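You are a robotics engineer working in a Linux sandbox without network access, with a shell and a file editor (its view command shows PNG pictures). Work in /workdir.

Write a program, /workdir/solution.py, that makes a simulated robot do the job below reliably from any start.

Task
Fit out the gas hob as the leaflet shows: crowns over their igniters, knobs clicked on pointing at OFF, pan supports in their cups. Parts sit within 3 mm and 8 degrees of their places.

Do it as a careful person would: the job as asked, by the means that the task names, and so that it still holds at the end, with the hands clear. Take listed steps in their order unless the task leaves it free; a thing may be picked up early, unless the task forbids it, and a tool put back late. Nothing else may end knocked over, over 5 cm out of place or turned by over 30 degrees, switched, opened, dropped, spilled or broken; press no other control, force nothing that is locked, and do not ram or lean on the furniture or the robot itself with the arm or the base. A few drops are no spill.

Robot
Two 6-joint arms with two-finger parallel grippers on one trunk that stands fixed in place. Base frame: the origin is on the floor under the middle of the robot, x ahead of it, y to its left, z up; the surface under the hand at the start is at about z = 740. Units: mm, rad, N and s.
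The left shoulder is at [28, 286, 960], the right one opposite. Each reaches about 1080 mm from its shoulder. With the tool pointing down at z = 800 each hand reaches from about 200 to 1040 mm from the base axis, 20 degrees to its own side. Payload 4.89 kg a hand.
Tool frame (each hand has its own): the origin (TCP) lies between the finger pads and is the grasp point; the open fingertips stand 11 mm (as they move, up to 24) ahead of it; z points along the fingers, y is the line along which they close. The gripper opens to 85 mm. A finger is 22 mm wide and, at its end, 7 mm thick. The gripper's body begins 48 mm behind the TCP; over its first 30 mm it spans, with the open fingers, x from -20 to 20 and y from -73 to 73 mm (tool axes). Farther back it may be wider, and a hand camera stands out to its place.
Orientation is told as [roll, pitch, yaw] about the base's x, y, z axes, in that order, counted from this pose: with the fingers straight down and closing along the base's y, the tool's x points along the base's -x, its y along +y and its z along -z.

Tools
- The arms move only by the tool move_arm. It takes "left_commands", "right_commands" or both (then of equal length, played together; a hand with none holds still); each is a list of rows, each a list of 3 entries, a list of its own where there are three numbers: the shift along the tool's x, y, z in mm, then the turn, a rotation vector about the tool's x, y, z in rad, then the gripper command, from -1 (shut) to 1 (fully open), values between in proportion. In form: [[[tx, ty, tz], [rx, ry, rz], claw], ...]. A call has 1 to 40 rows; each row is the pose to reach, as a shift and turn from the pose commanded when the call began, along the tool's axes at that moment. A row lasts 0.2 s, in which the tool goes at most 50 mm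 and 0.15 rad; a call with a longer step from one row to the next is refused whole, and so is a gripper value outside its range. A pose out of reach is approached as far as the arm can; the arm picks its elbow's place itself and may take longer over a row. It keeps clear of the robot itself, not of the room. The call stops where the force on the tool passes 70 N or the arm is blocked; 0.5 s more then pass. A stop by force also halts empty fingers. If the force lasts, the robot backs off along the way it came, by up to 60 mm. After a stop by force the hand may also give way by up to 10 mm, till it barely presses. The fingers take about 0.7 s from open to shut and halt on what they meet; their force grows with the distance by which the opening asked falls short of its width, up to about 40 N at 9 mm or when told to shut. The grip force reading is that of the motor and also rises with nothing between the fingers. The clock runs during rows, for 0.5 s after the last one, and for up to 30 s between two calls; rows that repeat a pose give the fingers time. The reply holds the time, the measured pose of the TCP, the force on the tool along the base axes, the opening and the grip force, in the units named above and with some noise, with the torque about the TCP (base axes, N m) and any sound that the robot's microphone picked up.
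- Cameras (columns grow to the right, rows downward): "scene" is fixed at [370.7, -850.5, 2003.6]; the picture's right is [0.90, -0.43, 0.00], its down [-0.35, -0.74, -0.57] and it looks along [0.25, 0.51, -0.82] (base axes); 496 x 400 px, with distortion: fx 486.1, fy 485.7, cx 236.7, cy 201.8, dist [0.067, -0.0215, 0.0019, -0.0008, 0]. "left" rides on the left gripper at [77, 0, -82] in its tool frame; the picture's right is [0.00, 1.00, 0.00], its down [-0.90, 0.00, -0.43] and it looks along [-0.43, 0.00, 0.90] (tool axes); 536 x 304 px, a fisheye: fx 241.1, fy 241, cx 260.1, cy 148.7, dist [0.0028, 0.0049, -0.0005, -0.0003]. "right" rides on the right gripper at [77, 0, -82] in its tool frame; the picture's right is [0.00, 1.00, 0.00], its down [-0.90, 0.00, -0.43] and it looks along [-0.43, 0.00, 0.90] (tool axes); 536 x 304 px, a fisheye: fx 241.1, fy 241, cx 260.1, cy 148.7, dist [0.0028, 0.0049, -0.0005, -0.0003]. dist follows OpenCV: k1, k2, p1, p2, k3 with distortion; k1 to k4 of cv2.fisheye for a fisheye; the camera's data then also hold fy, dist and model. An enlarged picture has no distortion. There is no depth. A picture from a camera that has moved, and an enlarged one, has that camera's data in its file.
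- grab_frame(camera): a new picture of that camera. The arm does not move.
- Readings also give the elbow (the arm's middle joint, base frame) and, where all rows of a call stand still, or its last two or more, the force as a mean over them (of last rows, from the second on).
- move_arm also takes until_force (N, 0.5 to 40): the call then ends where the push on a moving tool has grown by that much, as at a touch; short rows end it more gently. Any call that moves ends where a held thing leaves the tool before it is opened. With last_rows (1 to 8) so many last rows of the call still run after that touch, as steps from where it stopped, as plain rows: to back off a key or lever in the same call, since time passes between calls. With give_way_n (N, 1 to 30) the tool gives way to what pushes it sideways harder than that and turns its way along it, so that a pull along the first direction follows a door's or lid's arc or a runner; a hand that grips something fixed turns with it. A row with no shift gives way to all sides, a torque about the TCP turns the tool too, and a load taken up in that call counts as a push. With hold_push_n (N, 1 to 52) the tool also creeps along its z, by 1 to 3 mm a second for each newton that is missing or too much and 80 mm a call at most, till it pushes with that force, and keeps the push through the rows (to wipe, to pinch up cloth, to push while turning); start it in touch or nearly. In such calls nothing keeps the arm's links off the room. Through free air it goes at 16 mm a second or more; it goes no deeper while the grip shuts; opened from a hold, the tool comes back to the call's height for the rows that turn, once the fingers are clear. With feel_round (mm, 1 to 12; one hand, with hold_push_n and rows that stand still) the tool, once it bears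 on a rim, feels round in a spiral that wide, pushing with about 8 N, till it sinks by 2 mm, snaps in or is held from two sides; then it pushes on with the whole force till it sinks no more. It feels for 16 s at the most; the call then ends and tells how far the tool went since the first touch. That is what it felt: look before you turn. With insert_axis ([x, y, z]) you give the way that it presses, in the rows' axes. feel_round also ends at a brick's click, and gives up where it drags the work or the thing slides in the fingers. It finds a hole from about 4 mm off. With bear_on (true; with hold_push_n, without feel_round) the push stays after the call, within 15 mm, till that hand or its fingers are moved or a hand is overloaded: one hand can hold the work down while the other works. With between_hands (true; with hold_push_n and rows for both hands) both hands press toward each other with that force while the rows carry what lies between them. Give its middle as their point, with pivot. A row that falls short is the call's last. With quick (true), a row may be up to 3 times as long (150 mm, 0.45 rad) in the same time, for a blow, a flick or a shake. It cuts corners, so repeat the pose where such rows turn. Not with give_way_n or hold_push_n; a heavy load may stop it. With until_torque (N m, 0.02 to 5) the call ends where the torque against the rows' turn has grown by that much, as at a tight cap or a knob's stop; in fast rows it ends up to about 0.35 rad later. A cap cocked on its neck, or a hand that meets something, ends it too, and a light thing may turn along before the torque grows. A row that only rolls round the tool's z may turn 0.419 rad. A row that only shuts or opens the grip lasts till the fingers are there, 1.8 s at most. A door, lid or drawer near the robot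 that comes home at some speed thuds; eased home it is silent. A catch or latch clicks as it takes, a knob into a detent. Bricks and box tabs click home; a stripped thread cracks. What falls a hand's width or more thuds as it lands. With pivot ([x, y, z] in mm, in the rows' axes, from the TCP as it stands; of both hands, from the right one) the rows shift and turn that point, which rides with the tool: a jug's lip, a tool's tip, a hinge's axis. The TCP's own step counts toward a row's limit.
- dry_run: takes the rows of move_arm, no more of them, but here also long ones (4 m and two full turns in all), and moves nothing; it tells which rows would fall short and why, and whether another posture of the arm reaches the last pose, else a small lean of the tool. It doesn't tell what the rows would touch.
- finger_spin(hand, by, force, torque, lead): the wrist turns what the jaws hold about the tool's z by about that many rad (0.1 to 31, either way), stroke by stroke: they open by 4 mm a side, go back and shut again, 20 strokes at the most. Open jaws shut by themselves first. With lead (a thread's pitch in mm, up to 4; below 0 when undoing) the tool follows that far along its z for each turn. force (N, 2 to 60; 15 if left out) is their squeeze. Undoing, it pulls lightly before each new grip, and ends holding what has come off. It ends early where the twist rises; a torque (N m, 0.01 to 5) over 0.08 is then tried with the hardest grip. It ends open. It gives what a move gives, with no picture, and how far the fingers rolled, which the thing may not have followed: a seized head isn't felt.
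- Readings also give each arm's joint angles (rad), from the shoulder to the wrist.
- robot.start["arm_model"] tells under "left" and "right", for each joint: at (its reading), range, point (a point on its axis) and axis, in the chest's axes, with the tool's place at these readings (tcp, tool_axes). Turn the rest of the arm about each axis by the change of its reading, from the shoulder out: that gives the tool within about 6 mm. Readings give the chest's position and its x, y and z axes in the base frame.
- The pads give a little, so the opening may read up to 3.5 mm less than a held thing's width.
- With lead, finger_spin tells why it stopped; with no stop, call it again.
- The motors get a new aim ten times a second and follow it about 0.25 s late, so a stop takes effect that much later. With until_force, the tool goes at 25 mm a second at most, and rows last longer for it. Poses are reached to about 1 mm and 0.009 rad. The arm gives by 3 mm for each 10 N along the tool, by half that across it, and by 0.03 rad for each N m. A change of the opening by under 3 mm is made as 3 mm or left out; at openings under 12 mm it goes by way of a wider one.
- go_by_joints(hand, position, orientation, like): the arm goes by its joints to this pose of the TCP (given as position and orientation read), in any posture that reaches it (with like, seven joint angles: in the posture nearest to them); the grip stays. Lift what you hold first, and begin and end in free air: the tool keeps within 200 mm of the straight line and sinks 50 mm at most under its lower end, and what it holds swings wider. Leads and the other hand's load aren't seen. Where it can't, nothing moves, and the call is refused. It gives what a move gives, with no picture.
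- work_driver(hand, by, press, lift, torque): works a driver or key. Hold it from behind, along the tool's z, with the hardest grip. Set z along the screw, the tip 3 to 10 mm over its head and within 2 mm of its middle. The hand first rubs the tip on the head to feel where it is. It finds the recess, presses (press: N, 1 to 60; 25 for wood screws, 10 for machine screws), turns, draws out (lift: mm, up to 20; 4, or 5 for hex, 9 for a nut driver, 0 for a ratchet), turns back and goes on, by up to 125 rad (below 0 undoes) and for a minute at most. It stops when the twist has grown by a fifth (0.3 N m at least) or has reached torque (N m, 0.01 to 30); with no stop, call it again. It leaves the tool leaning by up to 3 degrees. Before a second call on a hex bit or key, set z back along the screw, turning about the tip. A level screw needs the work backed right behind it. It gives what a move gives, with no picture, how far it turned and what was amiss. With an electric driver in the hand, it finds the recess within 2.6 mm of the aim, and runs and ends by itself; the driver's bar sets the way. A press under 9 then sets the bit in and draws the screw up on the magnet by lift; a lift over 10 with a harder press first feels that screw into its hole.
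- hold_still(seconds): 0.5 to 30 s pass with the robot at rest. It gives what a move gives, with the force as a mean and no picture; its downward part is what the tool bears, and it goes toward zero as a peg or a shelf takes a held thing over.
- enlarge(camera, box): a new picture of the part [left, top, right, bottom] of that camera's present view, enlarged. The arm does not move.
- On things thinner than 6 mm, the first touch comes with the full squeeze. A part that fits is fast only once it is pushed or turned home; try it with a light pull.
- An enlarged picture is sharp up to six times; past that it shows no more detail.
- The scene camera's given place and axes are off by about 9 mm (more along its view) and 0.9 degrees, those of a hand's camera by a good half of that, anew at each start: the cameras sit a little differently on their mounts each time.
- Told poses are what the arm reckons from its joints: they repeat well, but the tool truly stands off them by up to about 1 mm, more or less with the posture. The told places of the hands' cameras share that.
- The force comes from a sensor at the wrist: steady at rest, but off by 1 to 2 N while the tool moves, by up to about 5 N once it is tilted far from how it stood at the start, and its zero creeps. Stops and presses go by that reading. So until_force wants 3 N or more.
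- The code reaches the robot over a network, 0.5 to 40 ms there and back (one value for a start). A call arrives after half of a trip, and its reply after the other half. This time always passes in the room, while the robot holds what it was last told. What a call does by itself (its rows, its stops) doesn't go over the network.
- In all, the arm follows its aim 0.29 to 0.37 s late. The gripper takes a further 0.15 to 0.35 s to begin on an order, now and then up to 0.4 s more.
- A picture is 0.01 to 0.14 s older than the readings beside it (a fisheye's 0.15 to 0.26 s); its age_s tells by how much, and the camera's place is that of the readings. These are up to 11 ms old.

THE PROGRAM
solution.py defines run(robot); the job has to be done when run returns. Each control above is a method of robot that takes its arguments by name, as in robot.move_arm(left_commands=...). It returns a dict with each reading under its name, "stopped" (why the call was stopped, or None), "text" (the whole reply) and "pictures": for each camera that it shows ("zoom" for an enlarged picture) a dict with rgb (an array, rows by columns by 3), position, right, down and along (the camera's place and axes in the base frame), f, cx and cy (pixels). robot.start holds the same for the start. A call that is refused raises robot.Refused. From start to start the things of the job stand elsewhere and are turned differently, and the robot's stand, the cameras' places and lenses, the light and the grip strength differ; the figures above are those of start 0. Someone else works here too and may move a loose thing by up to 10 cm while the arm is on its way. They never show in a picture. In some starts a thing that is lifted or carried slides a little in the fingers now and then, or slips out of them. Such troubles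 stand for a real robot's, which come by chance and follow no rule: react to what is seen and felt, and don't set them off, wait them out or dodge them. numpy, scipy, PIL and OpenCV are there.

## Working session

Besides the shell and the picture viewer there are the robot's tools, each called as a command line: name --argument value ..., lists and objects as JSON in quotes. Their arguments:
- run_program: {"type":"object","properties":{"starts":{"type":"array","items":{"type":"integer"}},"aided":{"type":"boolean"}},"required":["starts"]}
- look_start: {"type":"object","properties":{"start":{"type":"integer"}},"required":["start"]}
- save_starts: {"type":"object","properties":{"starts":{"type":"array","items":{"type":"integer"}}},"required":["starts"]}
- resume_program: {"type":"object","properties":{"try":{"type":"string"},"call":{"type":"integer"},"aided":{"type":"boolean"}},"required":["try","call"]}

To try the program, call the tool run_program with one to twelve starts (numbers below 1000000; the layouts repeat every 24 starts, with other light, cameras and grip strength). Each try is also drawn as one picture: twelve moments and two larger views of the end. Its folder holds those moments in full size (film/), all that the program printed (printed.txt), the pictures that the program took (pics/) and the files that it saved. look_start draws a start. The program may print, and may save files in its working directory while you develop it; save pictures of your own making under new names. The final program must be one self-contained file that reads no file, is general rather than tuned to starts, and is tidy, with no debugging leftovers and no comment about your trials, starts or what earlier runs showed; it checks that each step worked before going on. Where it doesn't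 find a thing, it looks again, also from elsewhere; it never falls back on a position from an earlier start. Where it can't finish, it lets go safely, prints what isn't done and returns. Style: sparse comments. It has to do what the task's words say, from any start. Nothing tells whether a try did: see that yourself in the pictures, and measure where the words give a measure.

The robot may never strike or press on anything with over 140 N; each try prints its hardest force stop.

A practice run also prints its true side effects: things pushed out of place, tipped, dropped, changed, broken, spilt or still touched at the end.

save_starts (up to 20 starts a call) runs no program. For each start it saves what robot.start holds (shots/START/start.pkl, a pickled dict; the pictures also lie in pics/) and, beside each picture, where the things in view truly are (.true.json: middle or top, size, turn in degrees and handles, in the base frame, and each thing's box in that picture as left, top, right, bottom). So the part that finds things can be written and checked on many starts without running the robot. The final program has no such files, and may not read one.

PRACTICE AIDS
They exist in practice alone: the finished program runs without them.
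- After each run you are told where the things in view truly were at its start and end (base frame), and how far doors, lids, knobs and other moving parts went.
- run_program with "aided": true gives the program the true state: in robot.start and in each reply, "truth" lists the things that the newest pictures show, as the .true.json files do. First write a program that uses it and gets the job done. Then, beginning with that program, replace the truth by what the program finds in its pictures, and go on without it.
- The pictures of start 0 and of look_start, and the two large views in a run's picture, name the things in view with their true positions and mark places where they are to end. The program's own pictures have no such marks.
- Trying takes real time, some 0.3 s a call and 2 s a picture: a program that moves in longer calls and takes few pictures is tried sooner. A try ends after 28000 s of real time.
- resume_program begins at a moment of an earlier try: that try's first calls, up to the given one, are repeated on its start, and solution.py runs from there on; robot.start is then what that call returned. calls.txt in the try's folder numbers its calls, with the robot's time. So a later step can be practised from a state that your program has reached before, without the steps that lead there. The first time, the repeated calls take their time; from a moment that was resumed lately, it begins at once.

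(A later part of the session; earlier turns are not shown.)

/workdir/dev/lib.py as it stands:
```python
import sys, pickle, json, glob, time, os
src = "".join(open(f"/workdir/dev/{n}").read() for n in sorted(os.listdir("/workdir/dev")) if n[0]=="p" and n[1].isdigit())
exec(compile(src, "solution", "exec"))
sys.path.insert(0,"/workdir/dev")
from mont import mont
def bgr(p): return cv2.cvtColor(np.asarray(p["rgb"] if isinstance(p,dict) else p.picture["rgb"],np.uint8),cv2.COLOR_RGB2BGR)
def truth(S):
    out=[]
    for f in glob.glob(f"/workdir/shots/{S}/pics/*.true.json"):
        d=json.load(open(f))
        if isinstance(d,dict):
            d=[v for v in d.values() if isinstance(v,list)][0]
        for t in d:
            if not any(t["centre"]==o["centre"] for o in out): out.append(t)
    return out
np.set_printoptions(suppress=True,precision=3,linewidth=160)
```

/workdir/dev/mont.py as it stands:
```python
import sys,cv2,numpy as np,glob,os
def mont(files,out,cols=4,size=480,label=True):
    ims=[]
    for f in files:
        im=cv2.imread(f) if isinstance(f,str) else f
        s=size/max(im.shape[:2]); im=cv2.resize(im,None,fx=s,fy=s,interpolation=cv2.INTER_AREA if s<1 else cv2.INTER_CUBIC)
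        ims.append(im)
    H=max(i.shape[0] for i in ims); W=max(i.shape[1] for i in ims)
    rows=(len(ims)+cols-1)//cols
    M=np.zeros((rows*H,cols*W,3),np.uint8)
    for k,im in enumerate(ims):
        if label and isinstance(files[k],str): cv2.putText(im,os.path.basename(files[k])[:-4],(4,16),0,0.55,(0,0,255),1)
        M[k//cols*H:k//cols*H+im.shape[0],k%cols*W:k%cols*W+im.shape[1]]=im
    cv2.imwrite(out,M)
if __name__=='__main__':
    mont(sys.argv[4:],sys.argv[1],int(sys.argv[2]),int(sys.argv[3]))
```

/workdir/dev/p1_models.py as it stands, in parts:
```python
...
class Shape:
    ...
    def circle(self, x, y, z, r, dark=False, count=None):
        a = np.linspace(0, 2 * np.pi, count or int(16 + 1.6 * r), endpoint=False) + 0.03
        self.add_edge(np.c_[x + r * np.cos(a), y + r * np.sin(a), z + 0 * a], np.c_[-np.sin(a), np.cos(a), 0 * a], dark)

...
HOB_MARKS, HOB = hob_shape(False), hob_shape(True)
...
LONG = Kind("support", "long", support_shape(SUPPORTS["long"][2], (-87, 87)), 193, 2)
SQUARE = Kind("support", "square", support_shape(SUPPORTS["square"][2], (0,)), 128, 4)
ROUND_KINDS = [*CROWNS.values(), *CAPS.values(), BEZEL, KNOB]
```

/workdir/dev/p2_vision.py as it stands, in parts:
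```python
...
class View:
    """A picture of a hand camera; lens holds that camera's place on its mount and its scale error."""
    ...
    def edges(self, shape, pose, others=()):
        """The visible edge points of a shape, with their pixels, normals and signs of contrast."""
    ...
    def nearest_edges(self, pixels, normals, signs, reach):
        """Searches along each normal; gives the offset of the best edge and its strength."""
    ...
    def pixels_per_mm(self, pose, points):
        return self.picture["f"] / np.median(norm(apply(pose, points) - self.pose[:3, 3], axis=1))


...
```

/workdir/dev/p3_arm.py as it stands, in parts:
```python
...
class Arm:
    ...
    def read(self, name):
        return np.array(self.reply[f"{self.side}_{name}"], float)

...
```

```bash
cd /workdir; grep -v '^   #' runs/008_start0/log.txt | cut -c1-260
```

```text
right lens [ 0.76  0.33 11.59 -0.   -0.    0.   -0.  ] [715.27  14.68 783.08] 0.0 [np.float64(1.0), np.float64(1.0), np.float64(0.99), np.float64(0.98), np.float64(0.97), np.float64(0.97), np.float64(0.92), np.float64(0.96), np.float64(0.96), np.float64(0.97),
left lens [-4.16  4.58  2.73  0.   -0.   -0.   -0.  ] [714.01  14.39 782.18] -0.001 [np.float64(1.0), np.float64(1.0), np.float64(0.87), np.float64(0.93), np.float64(0.98), np.float64(0.99), np.float64(0.96), np.float64(0.97), np.float64(0.98), np.float64(0.99
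spot 916 535 0.73 [('knob', np.float64(0.79)), ('bezel', np.float64(0.21)), ('small cap', np.float64(0.2))] [916.9  536.01] 44
spot 865 381 0.72 [('knob', np.float64(0.71)), ('small cap', np.float64(0.26)), ('bezel', np.float64(0.18))] [865.16 380.92] -12
spot 1054 337 0.7 [('knob', np.float64(0.47)), ('bezel', np.float64(0.23)), ('small cap', np.float64(0.16))] [1055.87  338.04] -86
spot 1055 339 0.63 [('knob', np.float64(0.5)), ('small cap', np.float64(0.24)), ('bezel', np.float64(0.16))] [1055.82  337.37] -114
spot 565 -491 0.89 [('large crown', np.float64(0.65)), ('medium crown', np.float64(0.18)), ('small crown', np.float64(0.17))] [ 566.84 -490.21] 113
spot 724 -361 0.83 [('medium crown', np.float64(0.68)), ('bezel', np.float64(0.22)), ('small crown', np.float64(0.2))] [ 721.39 -362.12] -172
spot 850 -395 0.83 [('bezel', np.float64(0.8)), ('small cap', np.float64(0.23)), ('knob', np.float64(0.13))] [ 852.52 -393.53] 0
spot 738 -476 0.65 [('bezel', np.float64(0.84)), ('small crown', np.float64(0.21)), ('small cap', np.float64(0.2))] [ 739.62 -475.09] 0
spot 751 -272 0.63 [('small crown', np.float64(0.71)), ('bezel', np.float64(0.28)), ('small cap', np.float64(0.27))] [ 751.06 -275.51] -64
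spot 866 -318 0.88 [('small cap', np.float64(0.92)), ('knob', np.float64(0.18)), ('medium cap', np.float64(0.16))] [ 867.2  -317.65] 0
spot 1019 -441 0.88 [('medium cap', np.float64(0.93)), ('large cap', np.float64(0.25)), ('small cap', np.float64(0.24))] [1021.14 -440.38] 0
spot 894 -519 0.82 [('large cap', np.float64(0.9)), ('medium cap', np.float64(0.22)), ('large crown', np.float64(0.11))] [ 895.67 -519.17] 0
spot 969 -339 0.52 [('bezel', np.float64(0.89)), ('small crown', np.float64(0.42)), ('small cap', np.float64(0.27))] [ 973.68 -335.04] 0
fixture [312.67   4.15] 0.109 0.477
fixture [380.99 478.32] 0.139 0.41
long support 0.823 [629.84 402.79] 0.008
square support 0.78 [ 572.67 -338.85] 1.549
== large crown right True [ 566.84 -490.21] [  -0.4     0.     -0.     -2.37  493.69 -191.52] [   0.25    0.      0.      0.25  788.82 -149.02]
sight large crown [0.28 -0.13 0.28 | 0.0 -0.0 0.0] 0.7 237
at [-0.25 -0.1   0.14] [0.  0.2 0.5]
shut 63.6 65.5 38.7 [ 0.2 -0.1  0.6] [-0.15 -0.    0.54]
lift None 63.6 [-0.1  0.5 -1.6] [-0.08  0.   -0.03]
held [-0.03 0.29 -0.01 | 0.5 -0.1 0.1] 0.64 219 63.6 tilt [0.00 0.00 0.00 | 0.3 0.2 -0.0]
target [-0.22 -0.05 -0.10 | 0.0 0.0 -0.0] (np.float64(0.838276485411877), 334)
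trim False [-0.03 -0.26 17.87] [ 0.   0.4 -0.6]
down True [ 0.77 -0.16 -0.43] [-0.2  0.2  0.5] time: 175.0
left_position: [459.7, 555.4, 1050.0]
left_orientation: [0.005, 0.0, 0.646]
left_ft_force: [0.2, 0.2, -0.5]
left_wrist_torque: [-0.04, 0.05, 0.0]
left_width: 85.0
left_grasp_force: 0.1
lef
placed [0.66 -0.44 -0.08 | 0.0 0.2 -0.0] (np.float64(0.5140649220324944), 230)
== medium crown right True [ 721.39 -362.12] [  -0.07   -0.28   -0.11    2.78  658.39 -186.38] [   0.49    0.29   -0.09    0.3   949.15 -143.88]
sight medium crown [0.02 -0.03 0.42 | 0.0 -0.0 0.0] 0.71 216
at [ 0.63  0.28 -0.15] [ 0.7 -0.1 -0.6]
shut 52.6 53.5 40.0 [ 1.2 -0.8  2.2] [-0.27  0.68  0.25]
lift None 52.6 [ 0.6 -0.1 -2.1] [-0.01  0.14 -0.04]
held [0.35 -0.72 -0.51 | -0.1 -0.0 0.1] 0.74 199 52.6 tilt [0.00 0.00 0.00 | 0.1 0.0 -0.2]
target [0.00 -0.23 -0.04 | 0.0 0.0 -0.0] (np.float64(0.8680605632561941), 367)
trim False [-0.06 -0.17 18.05] [-0.8  0.6  0.2]
down True [ 0.64 -0.17 -0.65] [-0.3  0.9  1. ] time: 214.0
left_position: [459.8, 555.4, 1050.0]
left_orientation: [0.005, 0.0, 0.646]
left_ft_force: [0.1, 0.1, -0.6]
left_wrist_torque: [-0.01, -0.01, 0.01]
left_width: 85.0
left_grasp_force: 0.0
l
placed [0.81 -0.49 -0.47 | -0.0 0.1 -0.1] (np.float64(0.5858688098621697), 201)
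== small crown right True [ 751.06 -275.51] [   0.02   -0.     -0.      1.14  693.11 -186.65] [   0.56    0.      0.      0.56  810.27 -144.16]
sight small crown [0.11 0.10 0.31 | -0.0 -0.0 0.0] 0.72 204
at [-0.29  0.27  0.44] [0.  0.  0.2]
shut 40.2 41.5 39.2 [-0.4  0.1  2.6] [-0.29  0.27  0.74]
lift None 40.2 [ 0.   0.5 -1.1] [-0.08  0.01 -0.02]
held [-0.59 -0.04 -0.33 | -0.7 -0.1 -0.1] 0.71 182 40.2 tilt [0.00 0.00 0.00 | -0.7 -0.1 -0.2]
target [-1.04 0.15 0.23 | 0.0 -0.0 0.0] (np.float64(0.8620833577486956), 268)
trim False [-0.35  0.06 17.76] [-0.2  0.  -0.6]
down True [ 0.45 -0.34 -0.44] [0.1 0.4 1.1] time: 247.5
left_position: [459.8, 555.4, 1050.0]
left_orientation: [0.005, 0.0, 0.646]
left_ft_force: [-0.3, -0.3, -0.3]
left_wrist_torque: [0.04, -0.05, 0.01]
left_width: 85.0
left_grasp_force: 0.1

placed [0.70 -0.61 -0.67 | 0.2 0.1 0.0] (np.float64(0.6027762620548586), 190)
== large cap right True [ 895.67 -519.17] [  -0.28   -0.      0.     -0.1   830.68 -197.31] [   0.25    0.      0.     -0.1   788.82 -142.81]
sight large cap [0.00 0.00 0.00 | -0.0 0.0 0.0] 0.0 82
TROUBLE the large cap is no longer where it was
== medium cap right True [1021.14 -440.38] [  -0.16    0.3    -0.      0.01  948.96 -191.8 ] [   0.46    0.3     0.02   -0.06  945.6  -137.3 ]
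sight medium cap [-0.08 0.10 -0.29 | -0.0 0.0 0.0] 0.87 68
at [ 0.45  0.65 -0.01] [-0.5  0.5  0.5]
shut 58.1 58.0 40.0 [-0.3  1.   0.6] [0.35 0.65 0.29]
lift None 58.1 [-0.4  0.7 -0.9] [-0.08 -0.03 -0.04]
held [0.30 0.70 -0.05 | 0.0 -0.3 -0.0] 0.89 62 58.1 tilt [0.00 0.00 0.00 | -0.1 -0.2 -0.2]
target [-0.07 -0.69 0.01 | 0.0 -0.0 -0.0] (np.float64(0.6930291009171259), 144)
trim False [-0.06  0.49 10.73] [-0.8  0.4 -0.7]
down True [ 0.34 -0.01  0.03] [-0.8  0.5  1. ] time: 286.6
left_position: [459.8, 555.4, 1050.0]
left_orientation: [0.005, 0.0, 0.646]
left_ft_force: [0.2, -0.1, -0.1]
left_wrist_torque: [0.01, -0.01, 0.01]
left_width: 85.0
left_grasp_force: 0.1
l
placed [-0.04 -0.59 0.56 | -0.0 -0.1 0.0] (np.float64(0.9264705882352942), 68)
== small cap right True [ 867.2  -317.65] [  -0.04   -0.     -0.     -0.04  802.47 -191.83] [   0.56    0.      0.     -0.14  810.27 -137.33]
sight small cap [0.21 0.12 -0.09 | -0.0 -0.0 0.0] 0.93 60
at [0.29 0.53 0.12] [-0.2  0.4  0.3]
shut 46.0 46.0 39.8 [0.  0.5 0.2] [0.29 0.43 0.42]
lift None 46.0 [ 0.4  0.  -1.6] [ 0.    0.06 -0.02]
held [0.14 0.56 -0.05 | 0.0 -0.2 0.0] 0.91 53 46.0 tilt [0.00 0.00 0.00 | 0.2 -0.1 -0.2]
target [-0.72 -0.42 0.05 | 0.0 0.0 0.0] (np.float64(0.7217639202299505), 128)
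trim False [ 0.84  0.48 11.32] [ 0.1  0.7 -0.9]
down True [-0.26 -0.22  0.22] [0.  0.6 1.3] time: 315.8
left_position: [459.8, 555.4, 1050.0]
left_orientation: [0.005, 0.0, 0.646]
left_ft_force: [0.2, -0.1, -0.2]
left_wrist_torque: [0.01, 0.02, 0.03]
left_width: 85.0
left_grasp_force: 0.0
le
placed [-0.20 -0.73 0.16 | 0.1 -0.3 0.0] (np.float64(0.9833333333333333), 60)
== left bezel right True [ 739.62 -475.09] [  -0.28    0.      0.      0.07  668.43 -195.02] [   0.62    0.      0.      0.1   686.23 -153.53]
sight bezel [-0.11 0.11 -0.06 | -0.0 -0.0 0.0] 0.93 149
touch True [ 0.2   0.09 -4.52] expected -3.064 [0.  0.5 1.3]
at [ 0.1   0.09 -0.26] [-0.4  0.1 -0.3]
shut 41.0 42 39.6 [ 0.   0.6 -0.3] [-0.   -0.31 -0.06]
lift None 41.0 [-0.3  0.4 -0.8] [-0.06 -0.02 -0.03]
held [0.56 -0.37 3.76 | -0.3 -1.1 -0.0] 0.85 139 40.6 tilt [0.00 0.00 0.00 | -0.2 -1.1 -0.1]
target [0.10 0.17 0.09 | -0.0 0.0 -0.0] (np.float64(0.7192982456140351), 114)
trim False [ 0.68  0.71 26.61] [ 0.2  0.4 -0.7]
down True [0.68 0.11 4.01] [0.2 0.5 0.6] time: 351.6
left_position: [459.8, 555.4, 1050.0]
left_orientation: [0.005, 0.0, 0.646]
left_ft_force: [0.1, 0.0, -0.1]
left_wrist_torque: [-0.02, -0.01, 0.01]
left_width: 85.0
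left_grasp_force: 0.0
l
placed [0.03 -0.25 -0.53 | 0.0 0.2 0.0] (np.float64(0.9448818897637795), 127)
== middle bezel right True [ 852.52 -393.53] [  -0.14   -0.     -0.      0.04  781.47 -195.02] [   0.53    0.      0.      0.01  632.47 -153.53]
sight bezel [-0.27 0.15 -0.07 | -0.0 -0.0 -0.0] 0.88 149
touch True [-0.06 -0.62 -4.4 ] expected -3.064 [-0.2  0.3  1.1]
at [ 0.24  0.28 -0.26] [ 0.2 -0.1 -0.2]
shut 41.7 42 39.9 [0.2 0.3 0. ] [ 0.14  0.38 -0.06]
lift None 41.7 [-0.4  0.4 -0.6] [-0.05 -0.04 -0.02]
held [0.17 0.46 -0.36 | -0.2 -0.3 -0.0] 0.81 145 41.7 tilt [0.00 0.00 0.00 | -0.3 -0.3 0.1]
target [0.07 -0.01 0.02 | 0.0 -0.0 -0.0] (np.float64(0.6694107685803181), 98)
trim False [-0.51 -0.04 26.95] [ 0.1  0.3 -0.2]
down True [ 0.49  0.36 -0.65] [-0.3  0.4  0.6] time: 390.4
left_position: [459.8, 555.4, 1050.0]
left_orientation: [0.005, 0.0, 0.646]
left_ft_force: [0.5, -0.5, 0.2]
left_wrist_torque: [0.07, 0.03, 0.01]
left_width: 85.0
left_grasp_force: 0.0
lef
placed [-0.14 -0.37 -0.76 | 0.1 0.1 0.0] (np.float64(0.9534883720930233), 129)
== right bezel right True [ 973.68 -335.04] [  -0.06    0.15    0.01   -0.06  905.43 -193.64] [   0.42    0.15   -0.01    0.07  582.11 -152.14]
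sight bezel [0.00 -0.30 -0.12 | -0.0 -0.0 0.0] 0.91 150
touch True [-0.13 -0.06 -4.44] expected -3.043 [-0.2  0.7  1.3]
at [-0.23 -0.06 -0.24] [-0.4  0.3  0.4]
shut 41.7 42 39.8 [-0.1  0.4  0.3] [-0.23  0.04 -0.14]
lift None 41.7 [-0.2  1.1 -0.5] [-0.16 -0.03 -0.02]
held [-0.38 0.18 -0.13 | 0.0 0.2 0.0] 0.83 143 41.7 tilt [0.00 0.00 0.00 | -0.1 0.2 0.2]
target [-0.23 -0.07 -0.12 | 0.0 0.0 -0.0] (np.float64(0.8947368421052632), 95)
trim False [-0.25 -0.26 26.58] [-0.6  0.6  0.1]
down True [ 0.35  0.14 -0.42] [-0.6  0.1  1.1] time: 430.6
left_position: [459.8, 555.4, 1050.0]
left_orientation: [0.005, 0.0, 0.646]
left_ft_force: [0.4, 0.0, 0.1]
left_wrist_torque: [-0.01, 0.03, 0.02]
left_width: 85.0
left_grasp_force: 0.2
lef
placed [0.60 -0.56 -0.40 | 0.3 0.2 0.0] (np.float64(0.9292275030508728), 125)
== left knob left True [865.16 380.92] [  -0.12   -0.     -0.     -0.32  794.78 -181.96] [   0.37    0.      0.      0.37  565.81 -131.06]
sight knob [-0.72 0.42 0.98 | 0.0 -0.0 -0.6] 0.76 88
at [ 0.56  0.12 -0.21] [ 0.5 -0.6  0. ]
shut 12.1 10.8 39.5 [ 0.3 -0.4  0.6] [ 0.26  0.02 -0.21]
lift None 12.1 [ 0.1 -0.4 -0.3] [ 0.05 -0.01  0.01]
held [1.68 0.04 0.05 | -0.0 -0.2 -0.1] 0.86 74 12.1 tilt [0.00 0.00 0.00 | -0.3 -0.0 -0.3]
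target [-0.12 0.16 0.03 | 0.0 0.0 -0.0] (np.float64(0.7073170731707317), 41)
trim False [ 0.53 -0.22 19.19] [ 0.  -0.2 -0.1]
down True [ 0.43 -0.02  5.19] [ 0.6 -0.3  1.1] time: 468.1
left_position: [537.7, 89.7, 833.8]
left_orientation: [0.0, 0.003, 0.002]
left_ft_force: [0.6, -0.3, 1.1]
left_wrist_torque: [0.02, 0.03, 0.03]
left_width: 12.1
left_grasp_force: 39.2
left
push 15 [ 0.83 -0.32  4.99] [-0.2  0.1 14.1] time: 470.0
left_position: [538.1, 89.4, 833.6]
left_orientation: [-0.002, -0.002, 0.002]
left_ft_force: [-0.2, 0.1, 14.1]
left_mean force: [-0.83, 0.51, 12.66]
left_wrist_torque: [0.0, 0.0, 0.03]
left_width: 12.1
left_grasp_force: 39.4
left_joint angles: [0.372, 0.438, 0.0, 1.89, 2.33, 1.569, 0.374]
left_elbow: [225.9, 348.1, 1345.0]
right_position: [456.6, -554.9, 1049.4]
right_orientation: [0.003, -0.002, -0.653]
right_ft_force: [0.0, 0.2, -0.1]
right_mean force: [-0.05, 0.33, -0.17]
right_wrist_torque: [-0.04, 0.03, 0.0]
right_width: 85.0
right_grasp_force: 0.0
right_joint angles: [-0.654, -0.204, 0.0, 1.993, 1.791, 1.567, -0.002]
right_elbow: [-3.9, -362.0, 1376.1]
left joints allow a turn about the tool's z of: [3.316, -2.618]
chest position: [-0.1, -0.2, 959.9]
chest axes: [[1.0, 0.0, 0.0003], [0.0, 1.0, 0.0], [-0.0003, 0.0, 1.0]]
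push 30 [ 0.93 -0.42  4.89] [-4.8  2.6 31. ] time: 471.8
left_position: [538.2, 89.3, 833.5]
left_orientation: [-0.002, -0.003, 0.002]
left_ft_force: [-4.8, 2.6, 31.0]
left_mean force: [-3.88, 2.09, 28.12]
left_wrist_torque: [0.05, 0.09, 0.03]
left_width: 12.1
left_grasp_force: 39.9
left_joint angles: [0.372, 0.44, 0.0, 1.888, 2.332, 1.569, 0.374]
left_elbow: [225.9, 348.1, 1345.0]
right_position: [456.2, -554.9, 1049.6]
right_orientation: [0.005, -0.002, -0.653]
right_ft_force: [0.0, 0.4, -0.4]
right_mean force: [-0.05, 0.32, -0.18]
right_wrist_torque: [-0.06, 0.02, 0.02]
right_width: 85.0
right_grasp_force: 0.0
right_joint angles: [-0.654, -0.204, 0.0, 1.993, 1.791, 1.567, -0.002]
right_elbow: [-3.9, -362.0, 1376.1]
left joints allow a turn about the tool's z of: [3.316, -2.618]
chest position: [-0.8, -0.1, 960.2]
chest axes: [[1.0, 0.0, 0.0007], [0.0, 1.0, 0.0], [-0.0007, 0.0, 1.0]]
push 48 [ 0.73 -0.42  3.99] [-9.2  4.8 48.1] time: 473.7
left_position: [538.0, 89.3, 832.6]
left_orientation: [-0.002, -0.003, 0.002]
left_ft_force: [-9.2, 4.8, 48.1]
left_mean force: [-8.13, 4.16, 44.79]
left_wrist_torque: [0.12, 0.2, 0.04]
left_width: 12.1
left_grasp_force: 39.7
left_joint angles: [0.372, 0.442, 0.0, 1.89, 2.335, 1.571, 0.375]
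left_elbow: [227.0, 346.8, 1344.0]
right_position: [456.0, -555.1, 1049.9]
right_orientation: [0.005, -0.002, -0.653]
right_ft_force: [-0.1, 0.4, -0.3]
right_mean force: [-0.04, 0.32, -0.18]
right_wrist_torque: [-0.06, -0.01, 0.02]
right_width: 85.0
right_grasp_force: 0.0
right_joint angles: [-0.654, -0.204, 0.0, 1.993, 1.791, 1.567, -0.002]
right_elbow: [-3.9, -362.0, 1376.1]
left joints allow a turn about the tool's z of: [3.316, -2.618]
chest position: [-1.1, -0.1, 960.2]
chest axes: [[1.0, 0.0, 0.0011], [0.0, 1.0, 0.0], [-0.0011, 0.0, 1.0]]
heard: snap
placed [-0.28 0.04 3.91 | -0.0 -1.0 0.2] (np.float64(0.7439024390243902), 82)
== middle knob left True [916.9  536.01] [  -0.29   -0.     -0.      0.48  854.2  -181.96] [   0.49    0.      0.      0.49  612.57 -131.06]
sight knob [-0.73 -0.17 0.81 | 0.0 -0.0 -0.1] 0.83 89
at [ 0.01  0.52 -0.54] [ 0.4 -0.6  0. ]
shut 12.1 10.8 40.2 [ 0.4  0.1 -0.2] [ 0.01  0.62 -0.44]
lift None 12.1 [ 0.2 -0.7 -0.3] [ 0.1   0.01 -0.01]
held [0.46 0.44 0.05 | -0.0 0.1 0.0] 0.85 74 12.1 tilt [0.00 0.00 0.00 | 0.0 -0.2 0.3]
target [0.00 0.00 0.00 | 0.0 0.0 -0.0] (0.0, 0)
trim False [-0.25  0.26 18.65] [ 0.2  0.  -0.3]
down True [ 0.25 -0.04  5.25] [0.3 0.  1.2] time: 507.3
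left_position: [538.8, 14.5, 833.6]
left_orientation: [-0.007, -0.005, -0.002]
left_ft_force: [0.3, 0.0, 1.2]
left_wrist_torque: [0.02, 0.02, 0.0]
left_width: 12.1
left_grasp_force: 39.5
l
push 15 [ 0.65 -0.34  5.05] [-0.3  0.6 13.5] time: 509.2
left_position: [539.2, 14.2, 833.4]
left_orientation: [-0.007, -0.009, -0.002]
left_ft_force: [-0.3, 0.6, 13.5]
left_mean force: [-0.95, 0.75, 12.63]
left_wrist_torque: [0.06, 0.03, 0.0]
left_width: 12.1
left_grasp_force: 40.1
left_joint angles: [0.487, 0.524, 0.0, 1.752, 2.286, 1.569, 0.485]
left_elbow: [243.9, 314.0, 1328.1]
right_position: [456.5, -554.9, 1049.5]
right_orientation: [0.003, -0.002, -0.653]
right_ft_force: [-0.1, 0.2, 0.1]
right_mean force: [0.04, 0.05, 0.04]
right_wrist_torque: [-0.03, 0.0, 0.0]
right_width: 85.0
right_grasp_force: 0.0
right_joint angles: [-0.654, -0.204, 0.0, 1.993, 1.791, 1.567, -0.002]
right_elbow: [-3.9, -362.0, 1376.1]
left joints allow a turn about the tool's z of: [3.491, -2.443]
chest position: [-0.0, 0.2, 960.0]
chest axes: [[1.0, 0.0, 0.0002], [0.0, 1.0, 0.0], [-0.0002, 0.0, 1.0]]
push 30 [ 0.35 -0.24  4.05] [-2.8  5.3 30. ] time: 511.0
left_position: [538.9, 14.3, 832.4]
left_orientation: [-0.004, -0.009, -0.002]
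left_ft_force: [-2.8, 5.3, 30.0]
left_mean force: [-3.14, 3.69, 27.08]
left_wrist_torque: [0.19, 0.19, 0.0]
left_width: 12.1
left_grasp_force: 40.0
left_joint angles: [0.487, 0.525, 0.0, 1.752, 2.288, 1.571, 0.485]
left_elbow: [244.9, 314.0, 1327.9]
right_position: [456.4, -554.9, 1049.6]
right_orientation: [0.003, -0.002, -0.653]
right_ft_force: [-0.2, -0.2, 0.0]
right_mean force: [0.03, 0.05, 0.01]
right_wrist_torque: [0.03, -0.01, 0.0]
right_width: 85.0
right_grasp_force: 0.2
right_joint angles: [-0.654, -0.204, 0.0, 1.993, 1.791, 1.567, -0.002]
right_elbow: [-3.9, -362.0, 1376.1]
left joints allow a turn about the tool's z of: [3.491, -2.443]
chest position: [-0.3, 0.3, 960.0]
chest axes: [[1.0, 0.0, 0.0006], [0.0, 1.0, -0.0001], [-0.0006, 0.0001, 1.0]]
heard: snap
push 48 [ 0.35 -0.24  4.05] [-11.    7.3  49.1] time: 512.8
left_position: [538.9, 14.3, 832.4]
left_orientation: [-0.005, -0.011, -0.002]
left_ft_force: [-11.0, 7.3, 49.1]
left_mean force: [-8.94, 6.8, 45.4]
left_wrist_torque: [0.24, 0.25, 0.01]
left_width: 12.1
left_grasp_force: 40.2
left_joint angles: [0.487, 0.527, 0.0, 1.752, 2.288, 1.571, 0.485]
left_elbow: [245.0, 313.8, 1327.0]
right_position: [455.9, -554.8, 1049.8]
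right_orientation: [0.005, -0.002, -0.653]
right_ft_force: [0.3, 0.1, 0.1]
right_mean force: [0.04, 0.05, 0.02]
right_wrist_torque: [-0.03, 0.07, 0.0]
right_width: 85.0
right_grasp_force: 0.0
right_joint angles: [-0.654, -0.204, 0.0, 1.993, 1.791, 1.567, -0.002]
right_elbow: [-3.9, -362.0, 1376.1]
left joints allow a turn about the tool's z of: [3.491, -2.443]
chest position: [-1.1, -0.1, 960.3]
chest axes: [[1.0, 0.0, 0.0011], [0.0, 1.0, -0.0001], [-0.0011, 0.0001, 1.0]]
placed [-0.40 0.35 4.23 | -0.1 -1.0 -0.2] (np.float64(0.7831325301204819), 83)
TROUBLE min() iterable argument is empty
== long support left True [629.84 402.79] [  -0.21   -0.     -0.     -0.21  534.47 -163.02] [   0.23    0.      0.      0.23  734.07 -120.62]
sight long support [0.05 0.45 -0.61 | -0.0 -0.0 0.0] 0.91 508
at [0.21 0.22 0.02] [ 0.  -0.2  0.5]
shut 5.9 6 39.4 [ 0.  -1.1  0.3] [0.21 0.02 0.02]
lift None 5.9 [-0.1 -0.3 -8.6] [0.05 0.15 0.  ]
held [-0.30 -0.16 -1.03 | -0.2 1.4 -0.0] 0.34 322 5.9 tilt [0.00 0.00 0.00 | -0.0 1.1 0.1]
target [-0.33 0.69 -0.16 | 0.0 0.0 0.0] (np.float64(0.6097560975609756), 164)
trim False [ 0.3  -0.32  7.88] [ 7.3 -4.1 -6.8]
down True [ 0.1  -0.02  5.98] [ 4.3 -2.7 -7.8] time: 546.5
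left_position: [743.4, 123.1, 845.7]
left_orientation: [0.004, -0.021, -0.004]
left_ft_force: [4.3, -2.7, -7.8]
left_wrist_torque: [0.05, -0.13, -0.03]
left_width: 5.9
left_grasp_force: 39
placed [-0.50 -0.20 -0.41 | -0.1 -0.2 -0.0] (np.float64(0.8232044198895028), 543)
== square support right True [ 572.67 -338.85] [  -0.11    0.      0.     -0.09  463.14 -162.02] [   0.26    0.      0.      0.27  754.33 -119.62]
sight square support [0.40 -0.74 0.47 | -0.0 0.0 0.0] 0.89 414
at [-0.03 -0.22  0.25] [0.5 0.2 0.1]
shut 5.9 6 39.4 [-0.3  0.6  0. ] [-0.23 -0.12  0.25]
lift None 5.9 [ 0.   0.2 -5.6] [ 0.    0.2  -0.01]
held [-0.38 0.77 -0.66 | 1.4 0.4 -0.0] 0.52 254 5.9 tilt [0.00 0.00 0.00 | 1.3 0.4 -0.0]
target [-0.47 -0.04 -0.07 | -0.0 0.0 0.0] (np.float64(0.7824049844954261), 545)
trim False [ 0.01 -1.23  7.38] [ 0.1  0.  -4.8]
down True [ 0.41 -0.23  2.58] [-0.2  0.5 -4.2] time: 581.6
left_position: [461.3, 555.2, 1051.9]
left_orientation: [0.0, 0.009, 0.651]
left_ft_force: [0.1, -0.1, 0.4]
left_wrist_torque: [0.03, 0.0, 0.01]
left_width: 85.0
left_grasp_force: 0.0
left
placed [-0.88 -0.11 -0.98 | -0.0 0.1 -0.0] (np.float64(0.9452054794520548), 438)
```

View /workdir/runs/008_start0/film.png

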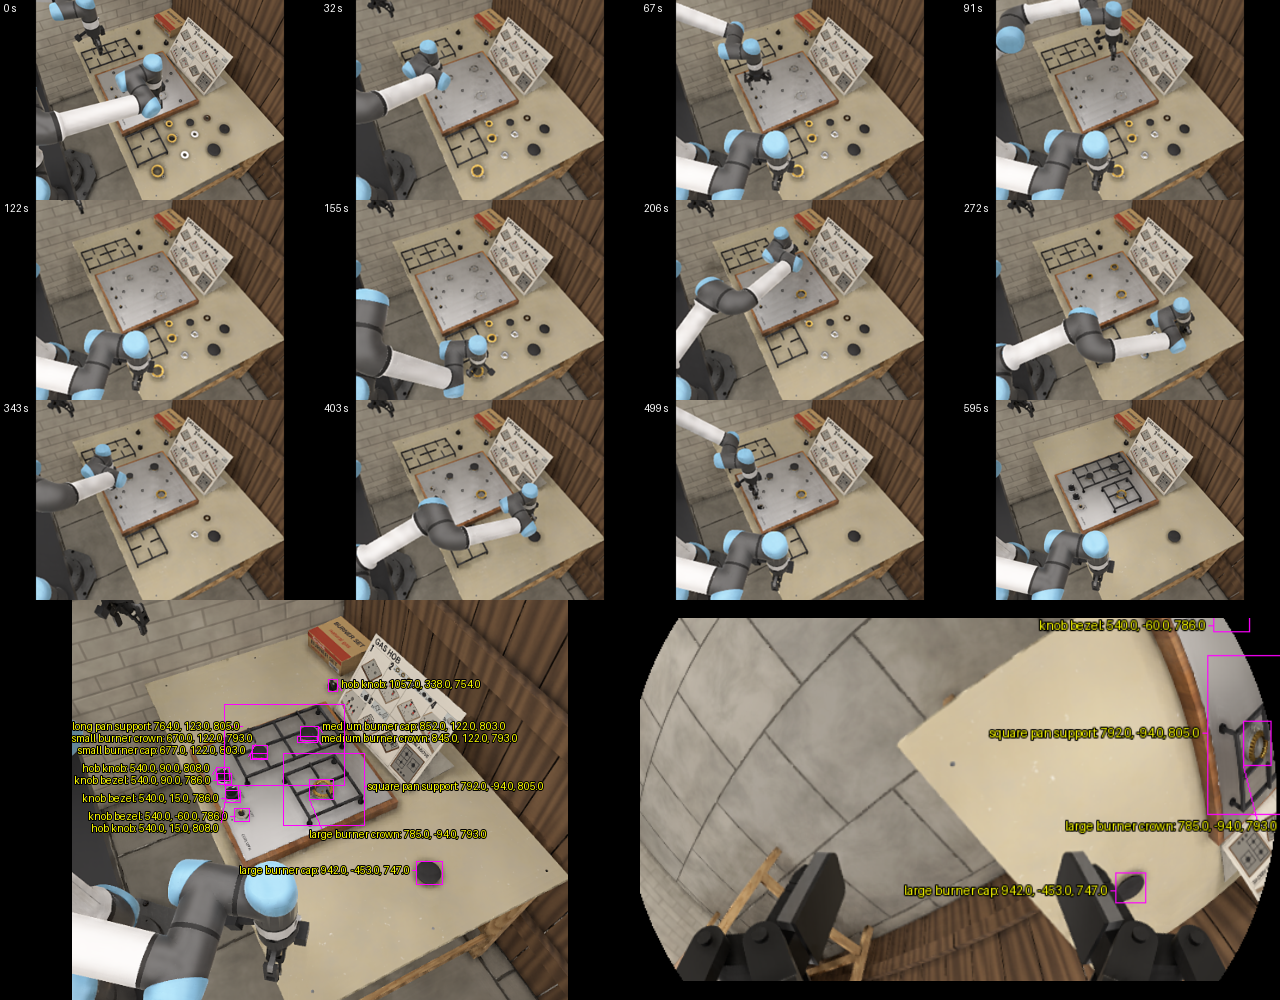

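```bash
cd /workdir; cat >> dev/lib.py <<'EOF'
KINDS={k.name:k for k in ROUND_KINDS+[LONG,SQUARE]}
def load(f):
    d=pickle.load(open(f,"rb"))
    d["views"]=[View(*v) for v in d["views"]]
    d["kind"]=KINDS.get(d["kind"])
    d["shape"]=d["kind"].shape if d["kind"] else HOB
    d["others"]=[(KINDS[n].shape if n in KINDS else HOB,p) for n,p in d["others"]]
    return d
def overlay(view,shape=None,pose=None,others=(),size=536,text=None):
    im=bgr(view); s=size/max(im.shape[:2]); im=cv2.resize(im,None,fx=s,fy=s,interpolation=cv2.INTER_CUBIC)
    if pose is not None:
        pts,px,n,sg=view.edges(shape,pose,others)
        if len(pts):
            near=max(1.0,0.35*view.pixels_per_mm(pose,pts)); o,st=view.nearest_edges(px,n,sg,1.5*near)
            for q,g in zip(px,(np.abs(o)<near)&(st>0.18)):
                cv2.circle(im,tuple(np.rint(((q+.5)*s-.5)*8).astype(int)),10,(0,200,0) if g else (255,0,255),-1,cv2.LINE_AA,3)
    if text: cv2.putText(im,text,(4,16),0,0.55,(0,0,255),1)
    return im
EOF
cat > dev/show.py <<'EOF'
exec(open("/workdir/dev/lib.py").read())
run,cols,size=sys.argv[1],int(sys.argv[2]),int(sys.argv[3])
ims=[]
for n in sys.argv[4:]:
    f=glob.glob(f"/workdir/runs/{run}*/k{int(n):03d}_*.pkl")[0]
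    d=load(f)
    for v in d["views"]: ims.append(overlay(v,d["shape"],d["pose"],d["others"],size,os.path.basename(f)[:-4]))
mont(ims,"/workdir/v/a.png",cols,size)
EOF
grep -E '^   #|^==' runs/008_start0/log.txt | cut -c1-24 | tr -s ' ' | tr '\n' ' '; python3 dev/show.py 008 4 430 4 6 9 22 23 24 25 44 45 46 56 57
```

```text
 #001 survey  #002 survey  #003 spot  #004 spot  #005 survey  #006 spot  #007 survey  #008 spot  #009 survey  #010 spot  #011 spot  #012 spot  #013 spot  #014 spot  #015 survey  #016 spot  #017 spot  #018 spot  #019 spot  #020 survey  #021 survey == large crown right Tru  #022 sight  #023 held  #024 target  #025 placed == medium crown right Tr  #026 sight  #027 held  #028 target  #029 placed == small crown right Tru  #030 sight  #031 held  #032 target  #033 placed == large cap right True   #034 sight == medium cap right True  #035 sight  #036 held  #037 target  #038 placed == small cap right True   #039 sight  #040 held  #041 target  #042 placed == left bezel right True  #043 sight  #044 held  #045 target  #046 placed == middle bezel right Tr  #047 sight  #048 held  #049 target  #050 placed == right bezel right Tru  #051 sight  #052 held  #053 target  #054 placed == left knob left True [  #055 sight  #056 held  #057 target  #058 placed == middle knob left True  #059 sight  #060 held  #061 target  #062 placed == long support left Tru  #063 sight  #064 held  #065 target  #066 placed == square support right   #067 sight  #068 held  #069 target  #070 placed 
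```

View /workdir/v/a.png

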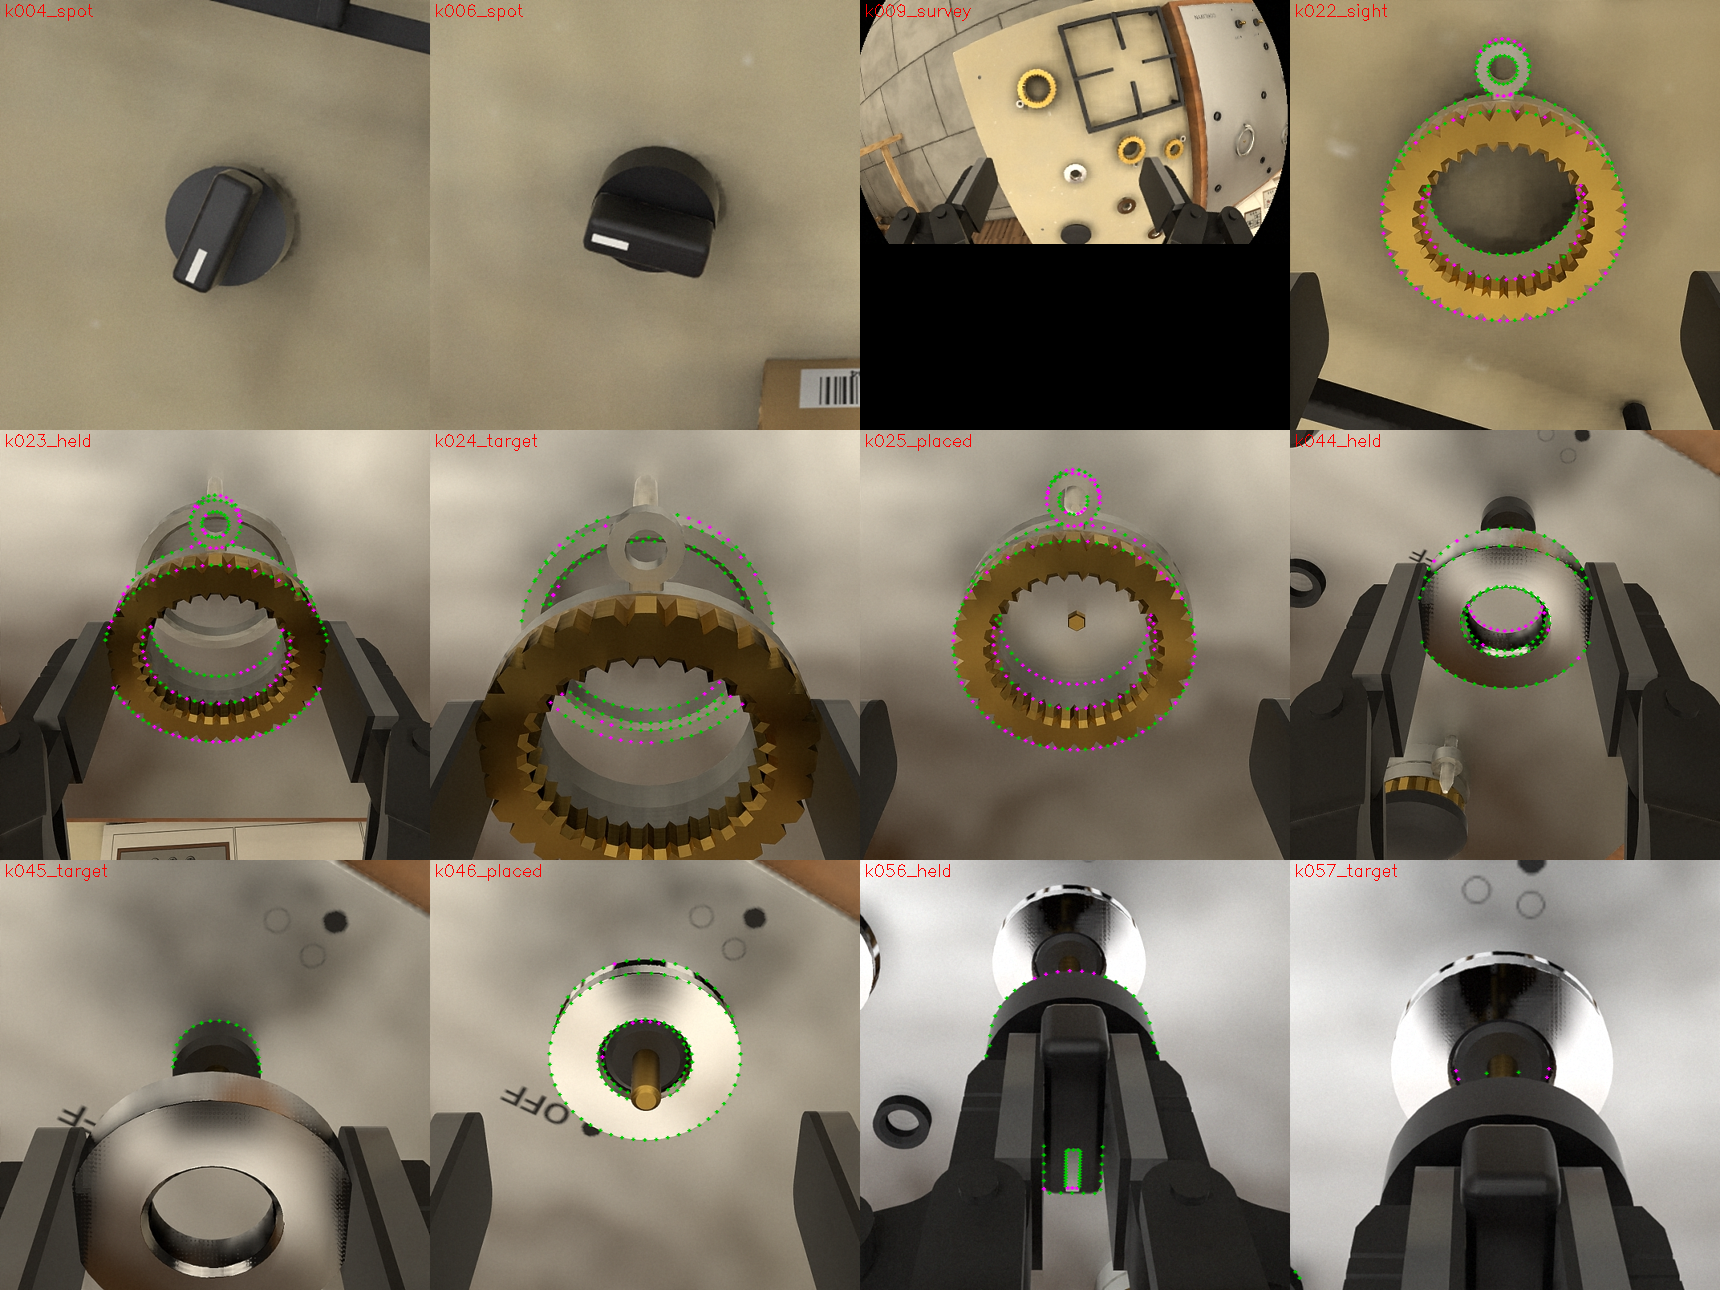

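```bash
cd /workdir; python3 dev/show.py 008 4 430 44 48 63 64 65 66 68 
```

```text
(no output)
```

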